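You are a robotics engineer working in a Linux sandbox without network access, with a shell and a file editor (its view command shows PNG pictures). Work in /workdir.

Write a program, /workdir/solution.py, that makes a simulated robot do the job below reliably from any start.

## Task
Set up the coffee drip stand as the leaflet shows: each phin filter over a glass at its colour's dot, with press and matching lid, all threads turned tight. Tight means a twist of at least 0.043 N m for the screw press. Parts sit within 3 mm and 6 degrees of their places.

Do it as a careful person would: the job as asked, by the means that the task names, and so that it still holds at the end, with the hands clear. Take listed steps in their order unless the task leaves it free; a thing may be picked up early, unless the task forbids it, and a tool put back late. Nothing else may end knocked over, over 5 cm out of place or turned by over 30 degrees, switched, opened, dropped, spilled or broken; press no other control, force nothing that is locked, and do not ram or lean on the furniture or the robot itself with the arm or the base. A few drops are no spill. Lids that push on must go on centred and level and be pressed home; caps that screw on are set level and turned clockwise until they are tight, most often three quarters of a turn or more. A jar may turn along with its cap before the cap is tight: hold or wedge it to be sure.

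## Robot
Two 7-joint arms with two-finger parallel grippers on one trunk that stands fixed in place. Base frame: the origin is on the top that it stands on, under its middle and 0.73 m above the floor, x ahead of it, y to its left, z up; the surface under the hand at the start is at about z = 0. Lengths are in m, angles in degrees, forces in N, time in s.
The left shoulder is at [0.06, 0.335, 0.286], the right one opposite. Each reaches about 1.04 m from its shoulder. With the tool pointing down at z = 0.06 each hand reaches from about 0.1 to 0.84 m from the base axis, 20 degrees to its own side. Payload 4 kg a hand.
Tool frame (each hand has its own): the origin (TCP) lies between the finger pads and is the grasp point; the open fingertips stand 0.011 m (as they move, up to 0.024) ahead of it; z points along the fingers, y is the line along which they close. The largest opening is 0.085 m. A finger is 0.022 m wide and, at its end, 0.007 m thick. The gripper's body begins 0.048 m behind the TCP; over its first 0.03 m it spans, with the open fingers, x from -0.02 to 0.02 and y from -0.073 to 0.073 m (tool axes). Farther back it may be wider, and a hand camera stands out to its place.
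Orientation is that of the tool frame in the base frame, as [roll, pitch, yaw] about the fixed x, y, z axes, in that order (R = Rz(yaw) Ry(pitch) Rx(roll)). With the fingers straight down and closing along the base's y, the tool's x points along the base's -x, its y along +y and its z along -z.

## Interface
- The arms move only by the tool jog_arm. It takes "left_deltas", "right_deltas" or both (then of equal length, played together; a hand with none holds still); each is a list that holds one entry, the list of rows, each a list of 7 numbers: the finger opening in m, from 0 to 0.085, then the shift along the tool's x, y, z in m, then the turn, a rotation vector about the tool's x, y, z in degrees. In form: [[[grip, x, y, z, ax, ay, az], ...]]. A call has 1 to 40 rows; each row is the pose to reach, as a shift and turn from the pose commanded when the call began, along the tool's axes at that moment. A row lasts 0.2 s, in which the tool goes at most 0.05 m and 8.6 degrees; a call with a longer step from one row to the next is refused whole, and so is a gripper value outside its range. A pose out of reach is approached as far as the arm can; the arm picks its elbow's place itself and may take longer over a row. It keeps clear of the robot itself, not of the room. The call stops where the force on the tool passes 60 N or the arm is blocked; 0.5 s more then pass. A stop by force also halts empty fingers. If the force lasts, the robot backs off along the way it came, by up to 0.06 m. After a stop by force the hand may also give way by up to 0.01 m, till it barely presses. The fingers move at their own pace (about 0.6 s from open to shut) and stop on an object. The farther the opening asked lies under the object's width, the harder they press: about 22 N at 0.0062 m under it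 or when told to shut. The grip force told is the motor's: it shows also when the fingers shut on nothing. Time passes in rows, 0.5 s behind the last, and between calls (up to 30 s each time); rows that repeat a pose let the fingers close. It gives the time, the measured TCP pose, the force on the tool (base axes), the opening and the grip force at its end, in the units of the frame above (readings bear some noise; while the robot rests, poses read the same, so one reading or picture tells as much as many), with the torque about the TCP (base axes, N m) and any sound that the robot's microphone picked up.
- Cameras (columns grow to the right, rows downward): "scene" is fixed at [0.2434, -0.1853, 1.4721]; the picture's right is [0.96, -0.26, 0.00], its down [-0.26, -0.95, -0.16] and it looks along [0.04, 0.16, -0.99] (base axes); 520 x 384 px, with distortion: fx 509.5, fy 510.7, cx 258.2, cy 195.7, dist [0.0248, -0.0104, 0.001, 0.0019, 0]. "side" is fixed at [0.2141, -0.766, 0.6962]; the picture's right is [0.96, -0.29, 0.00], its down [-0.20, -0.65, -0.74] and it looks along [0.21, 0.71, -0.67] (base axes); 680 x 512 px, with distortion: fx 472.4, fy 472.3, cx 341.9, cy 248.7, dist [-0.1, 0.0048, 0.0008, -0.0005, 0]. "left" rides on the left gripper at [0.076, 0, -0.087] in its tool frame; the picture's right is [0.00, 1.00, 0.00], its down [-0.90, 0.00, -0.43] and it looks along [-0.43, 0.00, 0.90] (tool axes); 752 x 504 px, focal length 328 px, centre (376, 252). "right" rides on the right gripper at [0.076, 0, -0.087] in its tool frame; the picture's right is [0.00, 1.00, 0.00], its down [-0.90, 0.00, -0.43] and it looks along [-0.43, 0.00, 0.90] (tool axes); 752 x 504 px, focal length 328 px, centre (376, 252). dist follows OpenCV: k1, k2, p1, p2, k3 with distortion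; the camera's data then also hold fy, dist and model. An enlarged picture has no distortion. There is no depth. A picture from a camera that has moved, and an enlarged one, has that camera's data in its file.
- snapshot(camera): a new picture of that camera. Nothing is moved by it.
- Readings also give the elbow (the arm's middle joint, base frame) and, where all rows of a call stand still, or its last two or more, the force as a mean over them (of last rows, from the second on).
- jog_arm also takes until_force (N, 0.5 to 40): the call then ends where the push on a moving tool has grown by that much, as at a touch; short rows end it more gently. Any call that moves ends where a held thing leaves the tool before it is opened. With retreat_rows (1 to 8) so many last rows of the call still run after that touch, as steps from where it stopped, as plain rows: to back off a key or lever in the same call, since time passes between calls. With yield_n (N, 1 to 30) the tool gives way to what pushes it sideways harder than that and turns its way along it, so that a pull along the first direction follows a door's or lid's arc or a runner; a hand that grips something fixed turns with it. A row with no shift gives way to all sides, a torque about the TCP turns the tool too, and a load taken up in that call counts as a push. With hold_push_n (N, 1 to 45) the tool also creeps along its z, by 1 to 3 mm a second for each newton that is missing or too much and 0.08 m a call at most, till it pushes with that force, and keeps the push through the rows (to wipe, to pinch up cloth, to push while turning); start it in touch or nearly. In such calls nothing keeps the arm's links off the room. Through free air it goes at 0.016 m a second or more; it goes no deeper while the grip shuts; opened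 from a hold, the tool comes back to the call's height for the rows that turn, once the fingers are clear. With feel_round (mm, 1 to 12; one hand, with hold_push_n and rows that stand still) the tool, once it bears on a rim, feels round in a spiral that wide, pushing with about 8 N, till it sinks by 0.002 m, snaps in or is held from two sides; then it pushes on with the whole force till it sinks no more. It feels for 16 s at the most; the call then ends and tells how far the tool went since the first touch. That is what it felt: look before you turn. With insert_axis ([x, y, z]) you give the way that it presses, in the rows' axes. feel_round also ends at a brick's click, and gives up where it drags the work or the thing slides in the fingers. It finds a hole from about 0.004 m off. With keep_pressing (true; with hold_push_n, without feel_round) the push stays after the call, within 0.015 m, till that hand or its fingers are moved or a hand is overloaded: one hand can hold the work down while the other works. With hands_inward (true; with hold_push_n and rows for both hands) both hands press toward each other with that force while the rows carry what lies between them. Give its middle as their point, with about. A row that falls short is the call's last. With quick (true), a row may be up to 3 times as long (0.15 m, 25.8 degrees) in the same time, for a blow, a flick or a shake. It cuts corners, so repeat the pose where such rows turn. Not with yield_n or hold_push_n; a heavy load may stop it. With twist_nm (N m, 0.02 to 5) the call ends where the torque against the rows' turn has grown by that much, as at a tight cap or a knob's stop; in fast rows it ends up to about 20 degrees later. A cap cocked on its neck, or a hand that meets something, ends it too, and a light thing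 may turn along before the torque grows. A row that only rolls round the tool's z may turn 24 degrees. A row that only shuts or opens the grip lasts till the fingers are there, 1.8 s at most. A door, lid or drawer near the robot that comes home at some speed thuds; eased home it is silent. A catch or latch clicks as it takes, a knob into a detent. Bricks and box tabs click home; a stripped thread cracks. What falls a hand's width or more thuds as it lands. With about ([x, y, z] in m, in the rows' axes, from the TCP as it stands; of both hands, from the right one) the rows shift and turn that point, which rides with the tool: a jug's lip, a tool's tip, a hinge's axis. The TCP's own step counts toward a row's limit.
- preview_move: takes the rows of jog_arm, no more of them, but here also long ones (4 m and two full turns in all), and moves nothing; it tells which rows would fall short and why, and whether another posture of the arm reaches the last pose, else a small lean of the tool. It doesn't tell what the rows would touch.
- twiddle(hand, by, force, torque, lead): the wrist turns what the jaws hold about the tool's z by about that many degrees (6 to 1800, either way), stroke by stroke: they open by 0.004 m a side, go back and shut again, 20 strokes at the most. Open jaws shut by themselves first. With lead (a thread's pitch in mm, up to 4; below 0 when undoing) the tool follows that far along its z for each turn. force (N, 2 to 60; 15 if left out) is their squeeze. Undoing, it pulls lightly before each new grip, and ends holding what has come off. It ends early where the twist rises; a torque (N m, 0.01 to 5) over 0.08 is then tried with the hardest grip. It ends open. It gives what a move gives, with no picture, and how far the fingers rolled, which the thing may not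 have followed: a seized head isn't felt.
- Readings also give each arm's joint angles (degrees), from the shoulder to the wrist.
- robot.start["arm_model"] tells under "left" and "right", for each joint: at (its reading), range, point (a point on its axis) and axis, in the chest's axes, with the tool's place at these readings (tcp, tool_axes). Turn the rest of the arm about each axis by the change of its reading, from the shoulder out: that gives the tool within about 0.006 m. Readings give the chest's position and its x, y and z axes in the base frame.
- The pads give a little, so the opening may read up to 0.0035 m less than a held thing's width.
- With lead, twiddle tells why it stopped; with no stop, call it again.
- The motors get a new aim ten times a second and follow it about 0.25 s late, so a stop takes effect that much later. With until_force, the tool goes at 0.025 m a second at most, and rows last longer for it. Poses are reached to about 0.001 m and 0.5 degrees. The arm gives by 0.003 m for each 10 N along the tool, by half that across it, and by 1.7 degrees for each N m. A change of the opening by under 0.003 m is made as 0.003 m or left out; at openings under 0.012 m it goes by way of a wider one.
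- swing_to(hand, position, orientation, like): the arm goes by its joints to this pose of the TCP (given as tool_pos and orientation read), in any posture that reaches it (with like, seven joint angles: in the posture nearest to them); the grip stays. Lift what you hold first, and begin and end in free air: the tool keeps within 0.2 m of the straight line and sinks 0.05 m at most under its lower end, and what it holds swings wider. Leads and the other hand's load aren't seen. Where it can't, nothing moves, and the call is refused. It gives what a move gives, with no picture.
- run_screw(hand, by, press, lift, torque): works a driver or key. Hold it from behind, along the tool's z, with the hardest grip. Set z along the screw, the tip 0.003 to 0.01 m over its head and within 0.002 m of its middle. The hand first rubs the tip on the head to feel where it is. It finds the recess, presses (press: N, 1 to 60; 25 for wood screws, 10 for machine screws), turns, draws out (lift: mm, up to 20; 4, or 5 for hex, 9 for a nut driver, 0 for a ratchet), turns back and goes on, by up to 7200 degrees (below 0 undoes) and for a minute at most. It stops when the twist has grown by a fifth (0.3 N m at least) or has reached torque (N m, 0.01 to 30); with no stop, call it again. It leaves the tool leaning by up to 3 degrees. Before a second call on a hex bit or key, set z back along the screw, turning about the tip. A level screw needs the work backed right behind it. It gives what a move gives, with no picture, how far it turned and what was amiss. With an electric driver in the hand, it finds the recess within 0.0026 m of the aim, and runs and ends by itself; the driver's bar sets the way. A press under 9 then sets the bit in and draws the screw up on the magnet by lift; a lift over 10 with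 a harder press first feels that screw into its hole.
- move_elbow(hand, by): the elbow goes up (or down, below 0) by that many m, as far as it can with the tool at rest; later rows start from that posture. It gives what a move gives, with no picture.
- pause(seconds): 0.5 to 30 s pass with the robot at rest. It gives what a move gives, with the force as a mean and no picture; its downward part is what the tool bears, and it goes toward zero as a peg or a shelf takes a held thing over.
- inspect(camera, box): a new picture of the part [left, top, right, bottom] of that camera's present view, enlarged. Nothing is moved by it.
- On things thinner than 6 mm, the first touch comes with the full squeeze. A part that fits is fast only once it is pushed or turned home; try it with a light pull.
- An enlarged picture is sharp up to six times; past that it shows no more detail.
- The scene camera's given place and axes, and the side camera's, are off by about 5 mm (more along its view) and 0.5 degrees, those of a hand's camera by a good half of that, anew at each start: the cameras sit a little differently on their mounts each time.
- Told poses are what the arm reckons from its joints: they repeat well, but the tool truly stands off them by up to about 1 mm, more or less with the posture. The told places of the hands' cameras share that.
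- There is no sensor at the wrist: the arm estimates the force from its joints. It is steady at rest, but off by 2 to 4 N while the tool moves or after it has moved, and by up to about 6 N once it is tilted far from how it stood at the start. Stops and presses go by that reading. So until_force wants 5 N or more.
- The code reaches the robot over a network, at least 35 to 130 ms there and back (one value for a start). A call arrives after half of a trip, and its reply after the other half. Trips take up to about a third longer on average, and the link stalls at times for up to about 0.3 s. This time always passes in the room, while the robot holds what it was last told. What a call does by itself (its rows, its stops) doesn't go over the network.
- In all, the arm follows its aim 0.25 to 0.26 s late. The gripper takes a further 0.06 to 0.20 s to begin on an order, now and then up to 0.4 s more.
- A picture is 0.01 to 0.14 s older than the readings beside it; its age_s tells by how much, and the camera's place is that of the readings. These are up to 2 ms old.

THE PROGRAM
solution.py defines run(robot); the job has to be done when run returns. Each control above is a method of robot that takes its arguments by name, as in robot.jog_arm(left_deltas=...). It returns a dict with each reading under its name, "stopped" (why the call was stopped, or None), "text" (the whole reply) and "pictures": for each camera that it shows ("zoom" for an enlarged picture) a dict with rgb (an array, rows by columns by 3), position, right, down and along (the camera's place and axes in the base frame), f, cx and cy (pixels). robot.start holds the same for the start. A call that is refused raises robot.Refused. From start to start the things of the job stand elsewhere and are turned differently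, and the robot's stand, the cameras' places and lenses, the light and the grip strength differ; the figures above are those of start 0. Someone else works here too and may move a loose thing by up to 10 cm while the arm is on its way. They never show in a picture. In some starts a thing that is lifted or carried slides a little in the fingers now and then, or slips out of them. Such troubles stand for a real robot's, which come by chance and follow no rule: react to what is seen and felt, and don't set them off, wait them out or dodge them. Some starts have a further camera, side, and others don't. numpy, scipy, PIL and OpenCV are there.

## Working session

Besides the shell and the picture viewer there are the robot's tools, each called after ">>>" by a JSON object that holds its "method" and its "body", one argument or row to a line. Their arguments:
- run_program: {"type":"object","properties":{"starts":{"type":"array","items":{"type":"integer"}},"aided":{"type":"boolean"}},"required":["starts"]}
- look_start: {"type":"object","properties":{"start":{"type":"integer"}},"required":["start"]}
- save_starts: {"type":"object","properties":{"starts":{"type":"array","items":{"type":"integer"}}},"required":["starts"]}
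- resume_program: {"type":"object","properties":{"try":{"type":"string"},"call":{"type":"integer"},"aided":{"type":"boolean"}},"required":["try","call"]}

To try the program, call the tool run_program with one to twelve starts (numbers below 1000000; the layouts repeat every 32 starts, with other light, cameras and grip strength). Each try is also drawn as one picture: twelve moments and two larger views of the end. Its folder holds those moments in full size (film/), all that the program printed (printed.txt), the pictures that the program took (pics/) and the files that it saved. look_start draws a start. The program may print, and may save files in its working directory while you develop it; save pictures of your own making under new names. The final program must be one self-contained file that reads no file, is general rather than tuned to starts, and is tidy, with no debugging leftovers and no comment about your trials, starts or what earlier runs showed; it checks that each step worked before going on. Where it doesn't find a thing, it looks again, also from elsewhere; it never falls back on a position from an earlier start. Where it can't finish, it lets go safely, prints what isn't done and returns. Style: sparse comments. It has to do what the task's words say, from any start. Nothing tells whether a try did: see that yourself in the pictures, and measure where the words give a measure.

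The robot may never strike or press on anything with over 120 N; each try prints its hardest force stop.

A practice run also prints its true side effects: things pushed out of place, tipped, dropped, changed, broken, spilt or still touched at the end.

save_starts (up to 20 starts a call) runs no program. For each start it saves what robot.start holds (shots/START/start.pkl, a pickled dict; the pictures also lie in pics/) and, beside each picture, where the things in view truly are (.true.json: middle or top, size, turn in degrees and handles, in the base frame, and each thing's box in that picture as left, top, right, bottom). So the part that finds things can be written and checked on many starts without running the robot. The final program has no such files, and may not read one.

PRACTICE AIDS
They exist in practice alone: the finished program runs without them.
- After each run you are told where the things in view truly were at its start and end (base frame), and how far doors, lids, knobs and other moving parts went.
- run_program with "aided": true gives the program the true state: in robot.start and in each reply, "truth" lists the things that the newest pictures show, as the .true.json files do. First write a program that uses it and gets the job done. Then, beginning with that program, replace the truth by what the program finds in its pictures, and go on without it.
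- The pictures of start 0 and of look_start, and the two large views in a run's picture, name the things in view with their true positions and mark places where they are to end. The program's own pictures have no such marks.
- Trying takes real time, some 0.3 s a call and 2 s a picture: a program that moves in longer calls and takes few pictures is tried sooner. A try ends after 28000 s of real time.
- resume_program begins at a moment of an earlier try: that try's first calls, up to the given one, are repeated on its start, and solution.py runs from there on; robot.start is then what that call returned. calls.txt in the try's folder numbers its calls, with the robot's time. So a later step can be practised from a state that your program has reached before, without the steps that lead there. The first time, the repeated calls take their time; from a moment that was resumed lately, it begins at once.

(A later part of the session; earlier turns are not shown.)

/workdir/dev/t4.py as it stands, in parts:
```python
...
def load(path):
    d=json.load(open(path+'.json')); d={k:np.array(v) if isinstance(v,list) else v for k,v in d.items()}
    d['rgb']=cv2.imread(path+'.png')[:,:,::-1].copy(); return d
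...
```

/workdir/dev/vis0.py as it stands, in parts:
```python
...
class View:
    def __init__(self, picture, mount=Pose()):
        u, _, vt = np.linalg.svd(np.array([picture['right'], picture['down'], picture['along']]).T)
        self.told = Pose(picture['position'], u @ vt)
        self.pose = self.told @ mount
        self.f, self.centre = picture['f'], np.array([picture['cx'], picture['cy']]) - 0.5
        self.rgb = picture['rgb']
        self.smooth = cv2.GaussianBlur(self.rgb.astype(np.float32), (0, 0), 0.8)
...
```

```bash
mkdir -p /workdir/src; cd /workdir/src; cat > a_geometry.py <<'EOF'
"""Sets up the phin coffee drip stand in the leaflet's order: glasses, shelf, phins, presses, lids.

Things are found by fitting models of their edges to the pictures of the hand cameras.
"""
from functools import cached_property

import cv2
import numpy as np
from scipy import ndimage
from scipy.spatial.transform import Rotation

MM = 0.001
DEG = np.pi / 180
UP = np.array([0.0, 0.0, 1.0])


class Trouble(Exception):
    """A step didn't work."""


def unit(v):
    return v / np.maximum(np.linalg.norm(v, axis=-1, keepdims=True), 1e-12)


def turn(vector):
    return Rotation.from_rotvec(vector).as_matrix()


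def rotvec(matrix):
    return Rotation.from_matrix(matrix).as_rotvec()


def spin(angle):
    return turn(angle * UP)


def wrap(angle):
    return (angle + np.pi) % (2 * np.pi) - np.pi


def swing(a, b):
    """The shortest turn that takes direction a to b, as a rotation vector."""
    axis = np.cross(a, b)
    return unit(axis) * np.arctan2(np.linalg.norm(axis), a @ b)


class Pose:
    def __init__(self, p=(0, 0, 0), R=np.eye(3)):
        self.p, self.R = np.array(p, float), np.array(R, float)

    def __matmul__(self, other):
        return Pose(self.to_world(other.p), self.R @ other.R)

    def inv(self):
        return Pose(-self.p @ self.R, self.R.T)

    def to_world(self, points):
        return np.asarray(points) @ self.R.T + self.p

    def to_local(self, points):
        return (np.asarray(points) - self.p) @ self.R

    def raised(self, height):
        return Pose(self.p + height * UP, self.R)

    @property
    def axis(self):
        return self.R[:, 2]

    @property
    def tilt(self):
        return np.arccos(np.clip(self.R[2, 2], -1, 1))


# Edges are rows of a point and its tangent.

def ring(radius, z, x=0.0, y=0.0):
    n = int(np.clip(radius / MM * 2.5, 12, 64))
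    a = (np.arange(n) + 0.5) * 2 * np.pi / n
    return np.c_[x + radius * np.cos(a), y + radius * np.sin(a), np.full(n, z), -np.sin(a), np.cos(a), np.zeros(n)]


def line(a, b):
    a, b = np.array(a, float), np.array(b, float)
    n = max(2, int(np.linalg.norm(b - a) / (3 * MM)))
    return np.c_[a + np.outer((np.arange(n) + 0.5) / n, b - a), np.tile(unit(b - a), (n, 1))]


class Lathe:
    """A solid of revolution, by its (radius, height) profile in mm.

    rings: the corners of the profile that show as circles; walls: its pieces that show as outlines.
    """

    def __init__(self, profile, rings, walls, x=0.0, clear=False):
        self.profile, self.at = np.array(profile) * MM, np.array([x, 0, 0])
        self.rings = np.vstack([ring(*self.profile[i]) for i in rings])
        self.walls, self.clear = walls, clear

    def edges(self, eye):
        eye, found = eye - self.at, [self.rings]
        for i in self.walls:
            (r0, z0), (r1, z1) = self.profile[i:i + 2]
            c = (r0 + (r1 - r0) * (eye[2] - z0) / (z1 - z0)) / max(np.hypot(*eye[:2]), 1e-6)
            if abs(c) < 0.9:
                for a in np.arctan2(eye[1], eye[0]) + np.arccos(c) * np.array([1, -1]):
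                    found.append(line((r0 * np.cos(a), r0 * np.sin(a), z0), (r1 * np.cos(a), r1 * np.sin(a), z1)))
        return np.vstack(found) + np.r_[self.at, 0, 0, 0]

    def hides(self, points, eye):
        p, d = (points - self.at)[:, None], unit(eye - points)[:, None]
        (r0, z0), (r1, z1) = self.profile[:-1].T, self.profile[1:].T
        dz = np.where(z1 == z0, 0.01 * MM, z1 - z0)
        k = (r1 - r0) / dz
        r, dr = r0 + k * (p[..., 2] - z0), k * d[..., 2]
        a = d[..., 0] ** 2 + d[..., 1] ** 2 - dr ** 2 + 1e-12
        b = p[..., 0] * d[..., 0] + p[..., 1] * d[..., 1] - r * dr
        disc = b * b - a * (p[..., 0] ** 2 + p[..., 1] ** 2 - r * r)
        t = (np.array([1, -1])[:, None, None] * np.sqrt(np.abs(disc)) - b) / a
        s = (p[..., 2] + t * d[..., 2] - z0) / dz
        return ((disc > 0) & (t > 0.4 * MM) & (s >= 0) & (s <= 1)).any(axis=(0, 2))

    def gap(self, points):
        p = (points - self.at)[..., None, :]
        (r0, z0), (r1, z1) = self.profile[:-1].T, self.profile[1:].T
        out = np.hypot(p[..., 0], p[..., 1]) - np.maximum(r0, r1)
        over = np.abs(p[..., 2] - (z0 + z1) / 2) - np.abs(z1 - z0) / 2
        return np.hypot(np.maximum(out, 0), np.maximum(over, 0)).min(axis=-1)


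class Block:
    """A box between two corners in mm, with round holes (x, radius) through it and flat marks on top."""

    clear = False

    def __init__(self, low, high, holes=(), marks=()):
        self.low, self.high = np.minimum(low, high) * MM, np.maximum(low, high) * MM
        self.holes, self.marks = np.array(holes) * MM, np.array(marks) * MM

    @cached_property
    def outline(self):
        (x0, y0, z0), (x1, y1, z1) = self.low, self.high
        corners = [(x0, y0), (x1, y0), (x1, y1), (x0, y1)]
        found = [line((*corners[i - 1], z), (*corners[i], z)) for i in range(4) for z in (z0, z1)]
        found += [ring(r, z, x) for x, r in self.holes for z in (z0, z1)]
        return np.vstack(found + [ring(r, z1, x, y) for x, y, r in self.marks])

    def edges(self, eye):
        return self.outline

    def hides(self, points, eye):
        d = unit(eye - points) + 1e-12
        t = np.stack([(self.low - points) / d, (self.high - points) / d])
        enter, leave = np.maximum(t.min(axis=0).max(axis=1), 0), t.max(axis=0).min(axis=1)
        hidden = leave > enter + 0.2 * MM
        for x, r in self.holes:
            ends = points + np.stack([enter, leave])[..., None] * d
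            hidden &= np.hypot(ends[..., 0] - x, ends[..., 1]).max(axis=0) > r + 0.01 * MM
        return hidden

    def gap(self, points):
        return np.linalg.norm(points - np.clip(points, self.low, self.high), axis=-1)

    def skin(self):
        """Points all over the box's faces."""
        grid = [np.linspace(a, b, int((b - a) / 0.012) + 2) for a, b in zip(self.low, self.high)]
        points = np.stack(np.meshgrid(*grid), axis=-1).reshape(-1, 3)
        return points[(np.isclose(points, self.low) | np.isclose(points, self.high)).any(axis=1)]


class Shape:
    """size: half length and height; grip: the width gripped and the height that the fingertips go down to."""

    def __init__(self, name, solids, size=(0, 0), grip=(0, 0), paint=None):
        self.name, self.solids, self.paint = name, solids, paint
        self.radius, self.height = np.array(size) * MM
        self.width, self.tips = np.array(grip) * MM
        self.round = isinstance(solids[0], Lathe)


class Thing:
    def __init__(self, shape, pose, colour=None):
        self.shape, self.pose, self.colour = shape, pose, colour

    def __str__(self):
        return f'{self.colour or ""} {self.shape.name}'.strip()

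    @property
    def middle(self):
        return self.pose.to_world(UP * self.shape.height / 2)

    def hides(self, points, eye, own=False):
        points, eye = self.pose.to_local(points), self.pose.to_local(eye)
        return np.any([s.hides(points, eye) for s in self.shape.solids], axis=0)

    def gap(self, points):
        points = self.pose.to_local(points)
        return np.min([s.gap(points) for s in self.shape.solids], axis=0)

    def edges(self, eye, others=()):
        """Points and tangents of the edges that can be seen from eye."""
        edges = np.vstack([s.edges(self.pose.to_local(eye)) for s in self.shape.solids])
        points, tangents = self.pose.to_world(edges[:, :3]), edges[:, 3:] @ self.pose.R.T
        for thing in (self, *others):
            seen = ~thing.hides(points, eye)
            points, tangents = points[seen], tangents[seen]
        return points, tangents


PITCH, DOT_Y, BASE_TOP, POST_X = 80 * MM, -41 * MM, 18 * MM, 126 * MM
STAND = Shape('stand', [
    Block((-140, -52, 0), (140, 52, 18), marks=[(x, y, r) for x in (-80, 0, 80) for y, r in ((0, 26.8), (-41, 7.9))]),
    *(Lathe([(7.5, 18), (7.5, 98), (3.9, 98), (3.9, 113), (2, 118), (0, 118)], [1, 4], [0, 2], x)
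      for x in (-POST_X, POST_X))], (150, 118))
SHELF = Shape('shelf', [Block((-140, -28, 0), (140, 28, 12), [(-126, 4.7), (-80, 20.9), (0, 20.9), (80, 20.9), (126, 4.7)])],
              (143, 12), (56, 0.5))
GLASS = Shape('glass', [Lathe([(0, 1), (25.3, 1), (28.9, 71.5), (25.9, 71.5)], [1, 2, 3], [1], clear=True)],
              (29, 72), (57, 41))
PHIN = Shape('phin', [Lathe([(0, 0), (19.5, 0), (19.5, 8), (37, 8), (37, 10.3), (27.1, 13.7), (27.1, 59), (27.5, 60.4),
                             (26.7, 62), (24.6, 62), (24.5, 14.3), (0, 14.3)], [3, 4, 5, 7, 8, 9, 10], [5])],
             (37, 62), (55, 30), paint=(26, 60))
PRESS = Shape('press', [Lathe([(0, 0), (22.7, 0), (22.7, 3), (5.5, 3), (5.5, 39.4), (9.1, 39.4), (9.1, 51), (8, 52), (0, 52)],
                              [1, 2, 3, 5, 6, 7], [3, 5])], (23, 52), (18, 41))
LID = Shape('lid', [Lathe([(0, 0), (31, 0), (31, 7.8), (17.5, 23.7), (7, 23.7), (7, 35), (5.5, 37), (0, 37)],
                          [1, 2, 3, 5], [2, 4])], (31, 37), (14, 26), paint=(21, 20))


def fingertip(opening):
    """How far the fingertips stand ahead of the TCP: they swing on links."""
    return 0.024 - 0.057 + np.sqrt(0.057 ** 2 - max(opening / 2 - 0.005, 0) ** 2)


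def gripper(opening):
    half, tip = opening / 2 / MM, fingertip(opening) / MM
    blocks = [Block((-20, -half - 31, -78), (20, half + 31, -48))]
    for side in (-1, 1):
        blocks += [Block((-11.5, side * half, tip - 38), (11.5, side * (half + 8), tip)),
                   Block((-14, side * half, -48), (14, side * (half + 20), tip - 30))]
    return Shape('gripper', blocks)


CAMERA = Pose((0.076, 0, -0.087), np.array([(0, 1, 0), (-0.9026, 0, -0.4305), (-0.4305, 0, 0.9026)]).T)
WRIST = np.vstack([Block((-40, -40, -170), (40, 40, -78)).skin(), Block((30, -25, -125), (102, 25, -74)).skin()])
EOF
cat > b_vision.py <<'EOF'


HUES = {'red': 355, 'gold': 42, 'blue': 218}
BINS = 12


class View:
    def __init__(self, picture, mount, fingers):
        u, _, vt = np.linalg.svd(np.array([picture['right'], picture['down'], picture['along']]).T)
        self.told = Pose(picture['position'], u @ vt)
        self.pose, self.fingers = self.told @ mount, fingers
        self.f, self.centre = picture['f'], np.array([picture['cx'], picture['cy']]) - 0.5
        self.rgb = cv2.GaussianBlur(picture['rgb'].astype(np.float32), (0, 0), 0.8)
        self.size = np.array(self.rgb.shape[1::-1])

    def project(self, points):
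        d = self.pose.to_local(points)
        return self.centre + self.f * d[..., :2] / np.maximum(d[..., 2:], MM)

    def on_level(self, uv, z):
        rays = np.c_[(uv - self.centre) / self.f, np.ones(len(uv))] @ self.pose.R.T
        return self.pose.p + rays * (z - self.pose.p[2]) / np.minimum(rays[:, 2:], -1e-3)

    def inside(self, uv):
        return ((uv > 3) & (uv < self.size - 4)).all(axis=-1)

    def shows(self, points):
        return self.inside(self.project(points)) & ~self.fingers.hides(points, self.pose.p)

    def scale(self, point):
        """Pixels per metre at a point."""
        return self.f / max(self.pose.to_local(point)[2], 0.05)

    def sample(self, uv):
        uv = uv.astype(np.float32)
        return cv2.remap(self.rgb, uv[..., 0], uv[..., 1], cv2.INTER_LINEAR, borderMode=cv2.BORDER_REPLICATE)

    def normals(self, points, tangents):
        uv = self.project(points)
        return uv, unit(self.project(points + 0.1 * MM * tangents) - uv)[..., ::-1] * [1, -1]

    def crossings(self, uv, normals, reach):
        """Offsets and strengths of the picture's edges along each normal."""
        steps = np.arange(-reach - 2, reach + 3)
        path, side = uv[:, None] + steps[:, None] * normals[:, None], normals[:, None, ::-1] * [1, -1]
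        colour = sum(self.sample(path + k * side) for k in (-1.5, 0, 1.5)) / 3
        slope = np.linalg.norm(colour[:, 2:] - colour[:, :-2], axis=2) / 2
        a, b, c = slope[:, :-2], slope[:, 1:-1], slope[:, 2:]
        peak = (b > a) & (b >= c)
        return steps[2:-2] + peak * (a - c) / np.minimum(2 * (a - 2 * b + c), -1e-6), peak * b ** 2 / (b ** 2 + 16)

    @cached_property
    def edge_maps(self):
        """For each direction, how much more edge there is near each pixel than in the other directions."""
        gx, gy = (cv2.Sobel(self.rgb, -1, *order) / 8 for order in ((1, 0), (0, 1)))
        c, s = (cv2.GaussianBlur(m.sum(axis=2), (0, 0), 0.7) for m in (gx * gx - gy * gy, 2 * gx * gy))
        power, angle = np.hypot(c, s), np.arctan2(s, c)
        maps = [power / (power + 16) * np.exp(4 * (np.cos(angle - 2 * np.pi * k / BINS) - 1)) for k in range(BINS)]
        maps = np.array([cv2.GaussianBlur(cv2.dilate(m.astype(np.float32), np.ones((3, 3))), (0, 0), 0.8) for m in maps])
        maps -= maps.mean(axis=0)
        maps[:, [0, -1]] = maps[:, :, [0, -1]] = 0
        return maps

    def match(self, points, tangents, shifts):
        """A rough score for each shift of a set of edges."""
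        normals = self.normals(points + shifts.mean(axis=0), tangents)[1]
        bins = np.round(np.arctan2(normals[:, 1], normals[:, 0]) / np.pi * BINS).astype(int) % BINS
        uv = np.clip(np.round(self.project(points + shifts[:, None])), 0, self.size - 1).astype(int)
        return self.edge_maps[bins, uv[..., 1], uv[..., 0]].sum(axis=1) / max(len(points), 1)

    def colour(self, points):
        """The name of the paint that most of the points show, or None."""
        points = points[self.shows(points)]
        if len(points) < 4:
            return None
        hue, saturation, _ = cv2.cvtColor(self.sample(self.project(points)[None]) / 255, cv2.COLOR_RGB2HSV)[0].T
        votes = {name: np.mean((np.abs((hue - h + 180) % 360 - 180) < 22) & (saturation > 0.2)) for name, h in HUES.items()}
        best = max(votes, key=votes.get)
        return best if votes[best] > 0.5 else None


def freedom(across, up, tilt, yaw=0.0):
    """How far a pose may be off, along and about the thing's own axes, from mm and degrees."""
    return np.r_[np.broadcast_to(across, 2) * MM, up * MM, np.broadcast_to(tilt, 2) * DEG, yaw * DEG] + 1e-7


def fit(views, thing, free, reach, others=(), mount=None):
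    """Moves thing.pose to where its edges meet those in the views, up to reach away.

    Returns the share of its edges that are then met. A camera mount, if given, is fitted as well.
    """
    prior = np.r_[free, freedom(6, 6, 0.8, 0.8) if mount else np.full(6, 1e-9)]
    pivot, total = Pose(UP * thing.shape.tips), np.zeros(12)
    scale = max(view.scale(thing.middle) for view in views)
    first, sharp = max(reach * scale, 4), max(0.8, 0.2 * MM * scale)
    for span in np.ceil(np.geomspace(first, 4 * sharp, 4)).astype(int):
        frame, rows, wanted = thing.pose @ pivot, [], 0
        for view in views:
            points, tangents = thing.edges(view.pose.p, [view.fingers, *others])
            uv, normals = view.normals(points, tangents)
            ok = view.inside(uv)
            wanted += 0.25 * len(thing.edges(view.pose.p)[0])
            if ok.any():
                d, q, normals = view.pose.to_local(points[ok]), frame.to_local(points[ok]), normals[ok]
                g = view.f / d[:, 2:] * np.c_[normals, -(normals * d[:, :2]).sum(axis=1) / d[:, 2]]
                h = g @ view.pose.R.T @ frame.R
                rows.append((np.c_[h, np.cross(q, h), -g, -np.cross(d, g)], *view.crossings(uv[ok], normals, span)))
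        if not rows:
            return 0.0
        jacobian, offsets, strengths = map(np.vstack, zip(*rows))
        step = np.zeros(12)
        for blur in np.geomspace(span / 2, max(sharp, span / 8), 8):
            pull = strengths * np.exp(-0.5 * ((offsets - (jacobian @ step)[:, None]) / blur) ** 2)
            mass = pull.sum(axis=1) + 1e-9
            weighted = jacobian.T * mass / (mass + 0.15) / (2 * blur) ** 2
            step = np.linalg.solve(weighted @ jacobian + np.diag(prior ** -2),
                                   weighted @ ((pull * offsets).sum(axis=1) / mass) - total / prior ** 2)
        total += step
        thing.pose = frame @ Pose(step[:3], turn(step[3:6])) @ pivot.inv()
        if mount:
            mount.p, mount.R = mount.to_world(step[6:9]), mount.R @ turn(step[9:])
            for view in views:
                view.pose = view.told @ mount
    met = np.abs(offsets - (jacobian @ step)[:, None]) < 1.5 * sharp
    return np.minimum(2 * (strengths * met).max(axis=1), 1).sum() / max(len(met), wanted)


def scan(view, edges_at, z, count):
    """The places on level z at which a set of edges matches best. edges_at(place) gives them, seen from there."""
    step, n = 2 / view.scale(view.on_level(view.centre[None], z)[0]), 30
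    xs, ys = np.arange(0.0, 0.7, step * n), np.arange(-0.65, 0.65, step * n)
    cells = (np.arange(n) - (n - 1) / 2) * step
    shifts = np.stack(np.meshgrid(cells, cells, 0, indexing='ij'), axis=-1).reshape(-1, 3)
    scores, places = np.zeros((len(xs), n, len(ys), n)), np.zeros((len(xs), n, len(ys), n, 3))
    for i, j in np.ndindex(len(xs), len(ys)):
        place = np.array([xs[i], ys[j], z])
        places[i, :, j] = (place + shifts).reshape(n, n, 3)
        seen = view.shows(place + shifts)
        if seen.any():
            scores[i, :, j] = (seen * view.match(*edges_at(place), shifts)).reshape(n, n)
    scores = scores.reshape(len(xs) * n, -1)
    peaks = np.flatnonzero((scores == ndimage.maximum_filter(scores, 7)) & (scores > 0.08))
    return places.reshape(-1, 3)[peaks[np.argsort(-scores.ravel()[peaks])][:count]]


def rows_of_rings(view, shape, radius, z, y):
    """Poses of a board, from pairs of its three rings."""
    def circle(place):
        edges = ring(radius, 0)
        return edges[:, :3] + place, edges[:, 3:]

    places, poses = scan(view, circle, z, 24), []
    for i, j in np.ndindex(len(places), len(places)):
        along = places[j] - places[i]
        for first, steps in ((-1, 1), (0, 1), (-1, 2)):
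            if abs(np.linalg.norm(along) - steps * PITCH) < 4 * MM * steps:
                pair = Pose((places[i] + places[j]) / 2, spin(np.arctan2(along[1], along[0])))
                poses.append(pair @ Pose((-(first + steps / 2) * PITCH, -y, -shape.solids[0].high[2])))
    return sorted(poses, key=lambda p: -view.match(*Thing(shape, p).edges(view.pose.p), np.zeros((1, 3)))[0])[:8]


def read_colour(view, thing):
    edges = ring(*np.array(thing.shape.paint) * MM)
    return view.colour(thing.pose.to_world(edges[:, :3]))


def detect(view, shape, others=()):
    """Things of a shape that stand upright in a view, with the share of their edges met, the best first."""
    if shape is STAND:
        poses, free = rows_of_rings(view, shape, 8 * MM, BASE_TOP, DOT_Y), freedom(4, 5, 0.7, 3)
    elif shape is SHELF:
        poses, free = rows_of_rings(view, shape, 21 * MM, 27 * MM, 0), freedom(6, 8, (8, 4), 3)
    else:
        places = scan(view, lambda p: Thing(shape, Pose(p)).edges(view.pose.p), 4 * MM, 12)
        poses, free = [Pose(p) for p in places], freedom(3, 4, 1.5)
    found = []
    for pose in poses:
        thing = Thing(shape, pose)
        quality = fit([view], thing, free, 4 * MM if shape.round else 8 * MM, others)
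        if shape.paint:
            thing.colour = read_colour(view, thing)
        if thing.colour or not shape.paint:
            found.append((quality, thing))
    kept = []
    for quality, thing in sorted(found, key=lambda f: -f[0]):
        if all(np.linalg.norm(thing.middle - other.middle) > 1.2 * shape.radius for _, other in kept):
            kept.append((quality, thing))
    return kept
EOF
cd /workdir; cat > dev/lib.py <<'EOF'
import sys,json,pickle,time
exec(open('/workdir/src/a_geometry.py').read()+open('/workdir/src/b_vision.py').read())
def mkview(pic,mount=None,width=0.085):
    u,_,vt=np.linalg.svd(np.array([pic['right'],pic['down'],pic['along']]).T)
    tool=Pose(pic['position'],u@vt)@CAMERA.inv()
    return View(pic,mount or Pose(),Thing(gripper(width),tool))
def draw(v,things,im=None,sc=1,others=(),col=(0,255,0),label=None):
    if im is None: im=cv2.resize(np.clip(v.rgb[:,:,::-1],0,255).astype(np.uint8),None,fx=sc,fy=sc,interpolation=cv2.INTER_CUBIC)
    for k,t in enumerate(things):
        P,_=t.edges(v.pose.p,[o for o in [v.fingers,*others] if o is not t])
        for u in (v.project(P)+0.5)*sc-0.5:
            if np.abs(u).max()<1e4: cv2.circle(im,tuple(np.round(u*16).astype(int)),12,col,-1,cv2.LINE_AA,4)
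        if label: cv2.putText(im,label[k],tuple(np.clip(v.project(t.middle)*sc,-1e4,1e4).astype(int)),0,0.5,(255,0,255),1)
    return im
def montage(path,ims,cols):
    H=max(i.shape[0] for i in ims);W=max(i.shape[1] for i in ims)
    M=np.zeros(((len(ims)+cols-1)//cols*H,cols*W,3),np.uint8)
    for k,im in enumerate(ims): M[k//cols*H:k//cols*H+im.shape[0],k%cols*W:k%cols*W+im.shape[1]]=im
    cv2.imwrite(path,M)
EOF
cat > dev/t6.py <<'EOF'
from lib import *
KIND={'drip stand':STAND,'filter shelf':SHELF,'drip glass':GLASS,'screw press':PRESS}
for c in HUES: KIND[c+' phin']=PHIN;KIND[c+' phin lid']=LID
ims=[]
for i in map(int,sys.argv[1:]):
    s=pickle.load(open(f'shots/{i}/start.pkl','rb'))
    for hand in('right','left'):
        v=mkview(s['pictures'][hand]); T=[t for t in json.load(open(f'shots/{i}/pics/000_{hand}.true.json'))['things'] if t['name'] in KIND]
        im=None
        for sh in (STAND,SHELF,GLASS,PRESS,PHIN,LID):
            t0=time.time();F=detect(v,sh);out=[]
            for q,t in F:
                d=min([np.linalg.norm(np.array(x['centre'])-t.middle) for x in T if KIND[x['name']] is sh and (not t.colour or t.colour in x['name'])]+[9])
                out.append(f"{'*' if d<0.02 else ''}{q:.2f}")
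            print(i,hand,sh.name,sum(KIND[x['name']] is sh for x in T),out[:7],round(time.time()-t0,1))
            F=[f for f in F if f[0]>0.5]
            im=draw(v,[t for q,t in F],im,label=[f'{t} {q:.2f}' for q,t in F])
        ims.append(im)
montage('v/a.png',ims,2)
EOF
python3 dev/t6.py 0 5 12
```

```text
0 right stand 1 ['*0.99', '0.45'] 0.4
0 right shelf 1 ['*0.98', '0.46'] 0.3
0 right glass 3 ['*0.87', '*0.77', '0.72', '0.70', '0.58', '0.56', '0.56'] 0.8
0 right press 3 ['*0.86', '*0.86', '0.60', '0.59', '0.55', '0.52', '0.50'] 0.7
0 right phin 3 ['*0.82', '*0.80', '*0.80', '0.46', '0.43', '0.42', '0.41'] 1.1
0 right lid 3 ['*0.71', '0.67', '0.54', '0.54', '0.49', '0.42', '0.41'] 0.5
0 left stand 1 ['0.33'] 0.3
0 left shelf 1 ['0.28'] 0.3
0 left glass 3 ['0.69', '0.68', '0.63', '0.56', '0.55', '0.45', '0.38'] 0.5
0 left press 3 ['0.54', '0.54', '0.52', '0.51', '0.50', '0.44', '0.44'] 0.4
0 left phin 3 ['*0.92', '*0.87', '0.50', '0.50', '0.42', '0.41', '0.38'] 0.7
0 left lid 3 ['*1.00', '*0.98', '0.62', '0.58', '0.51', '0.48', '0.46'] 0.4
5 right stand 1 ['*0.88', '0.43', '0.42'] 0.3
5 right shelf 1 ['0.35', '0.32'] 0.4
5 right glass 3 ['0.81', '*0.78', '*0.71', '0.55', '0.54', '0.54', '0.53'] 0.7
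5 right press 3 ['*0.86', '*0.79', '0.46', '0.45', '0.42', '0.41', '0.40'] 0.5
5 right phin 3 ['*0.80', '*0.80', '*0.73', '0.41', '0.41', '0.37', '0.29'] 1.0
5 right lid 3 ['*0.67', '0.64', '0.49', '0.47', '0.43', '0.37', '0.36'] 0.5
5 left stand 1 ['0.37', '0.25'] 0.3
5 left shelf 1 ['0.36', '0.32'] 0.2
5 left glass 3 ['0.77', '0.67', '0.62', '0.60', '0.54', '0.41', '0.40'] 0.4
5 left press 3 ['0.60', '0.56', '0.53', '0.52', '0.52', '0.51', '0.48'] 0.3
5 left phin 3 ['*0.98', '*0.88', '0.55', '0.52', '0.51', '0.50', '0.44'] 0.6
5 left lid 3 ['*1.00', '0.73', '0.55', '0.54', '0.49', '0.48', '0.46'] 0.3
12 right stand 1 ['*0.96', '0.39', '0.32'] 0.3
12 right shelf 1 ['0.43'] 0.3
12 right glass 3 ['*0.87', '*0.85', '0.65', '0.60', '0.58', '0.55', '0.54'] 0.7
12 right press 3 ['*0.93', '*0.86', '0.63', '0.55', '0.53', '0.53', '0.48'] 0.6
12 right phin 3 ['*0.84', '0.39', '0.39', '0.37', '0.30'] 1.0
12 right lid 3 ['0.66', '0.41', '0.41', '0.35', '0.30'] 0.5
12 left stand 1 ['*0.96', '0.41'] 0.3
12 left shelf 1 ['0.46', '0.32'] 0.3
12 left glass 3 ['0.69', '0.67', '0.60', '0.56', '0.52', '0.48', '0.43'] 0.4
12 left press 3 ['0.66', '0.61', '0.59', '0.58', '0.42', '0.41', '0.39'] 0.4
12 left phin 3 ['*0.92', '*0.90', '0.58', '0.55', '0.53', '0.48', '0.48'] 0.6
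12 left lid 3 ['*1.00', '*0.99', '0.61', '0.59', '0.59', '0.57', '0.43'] 0.4
```

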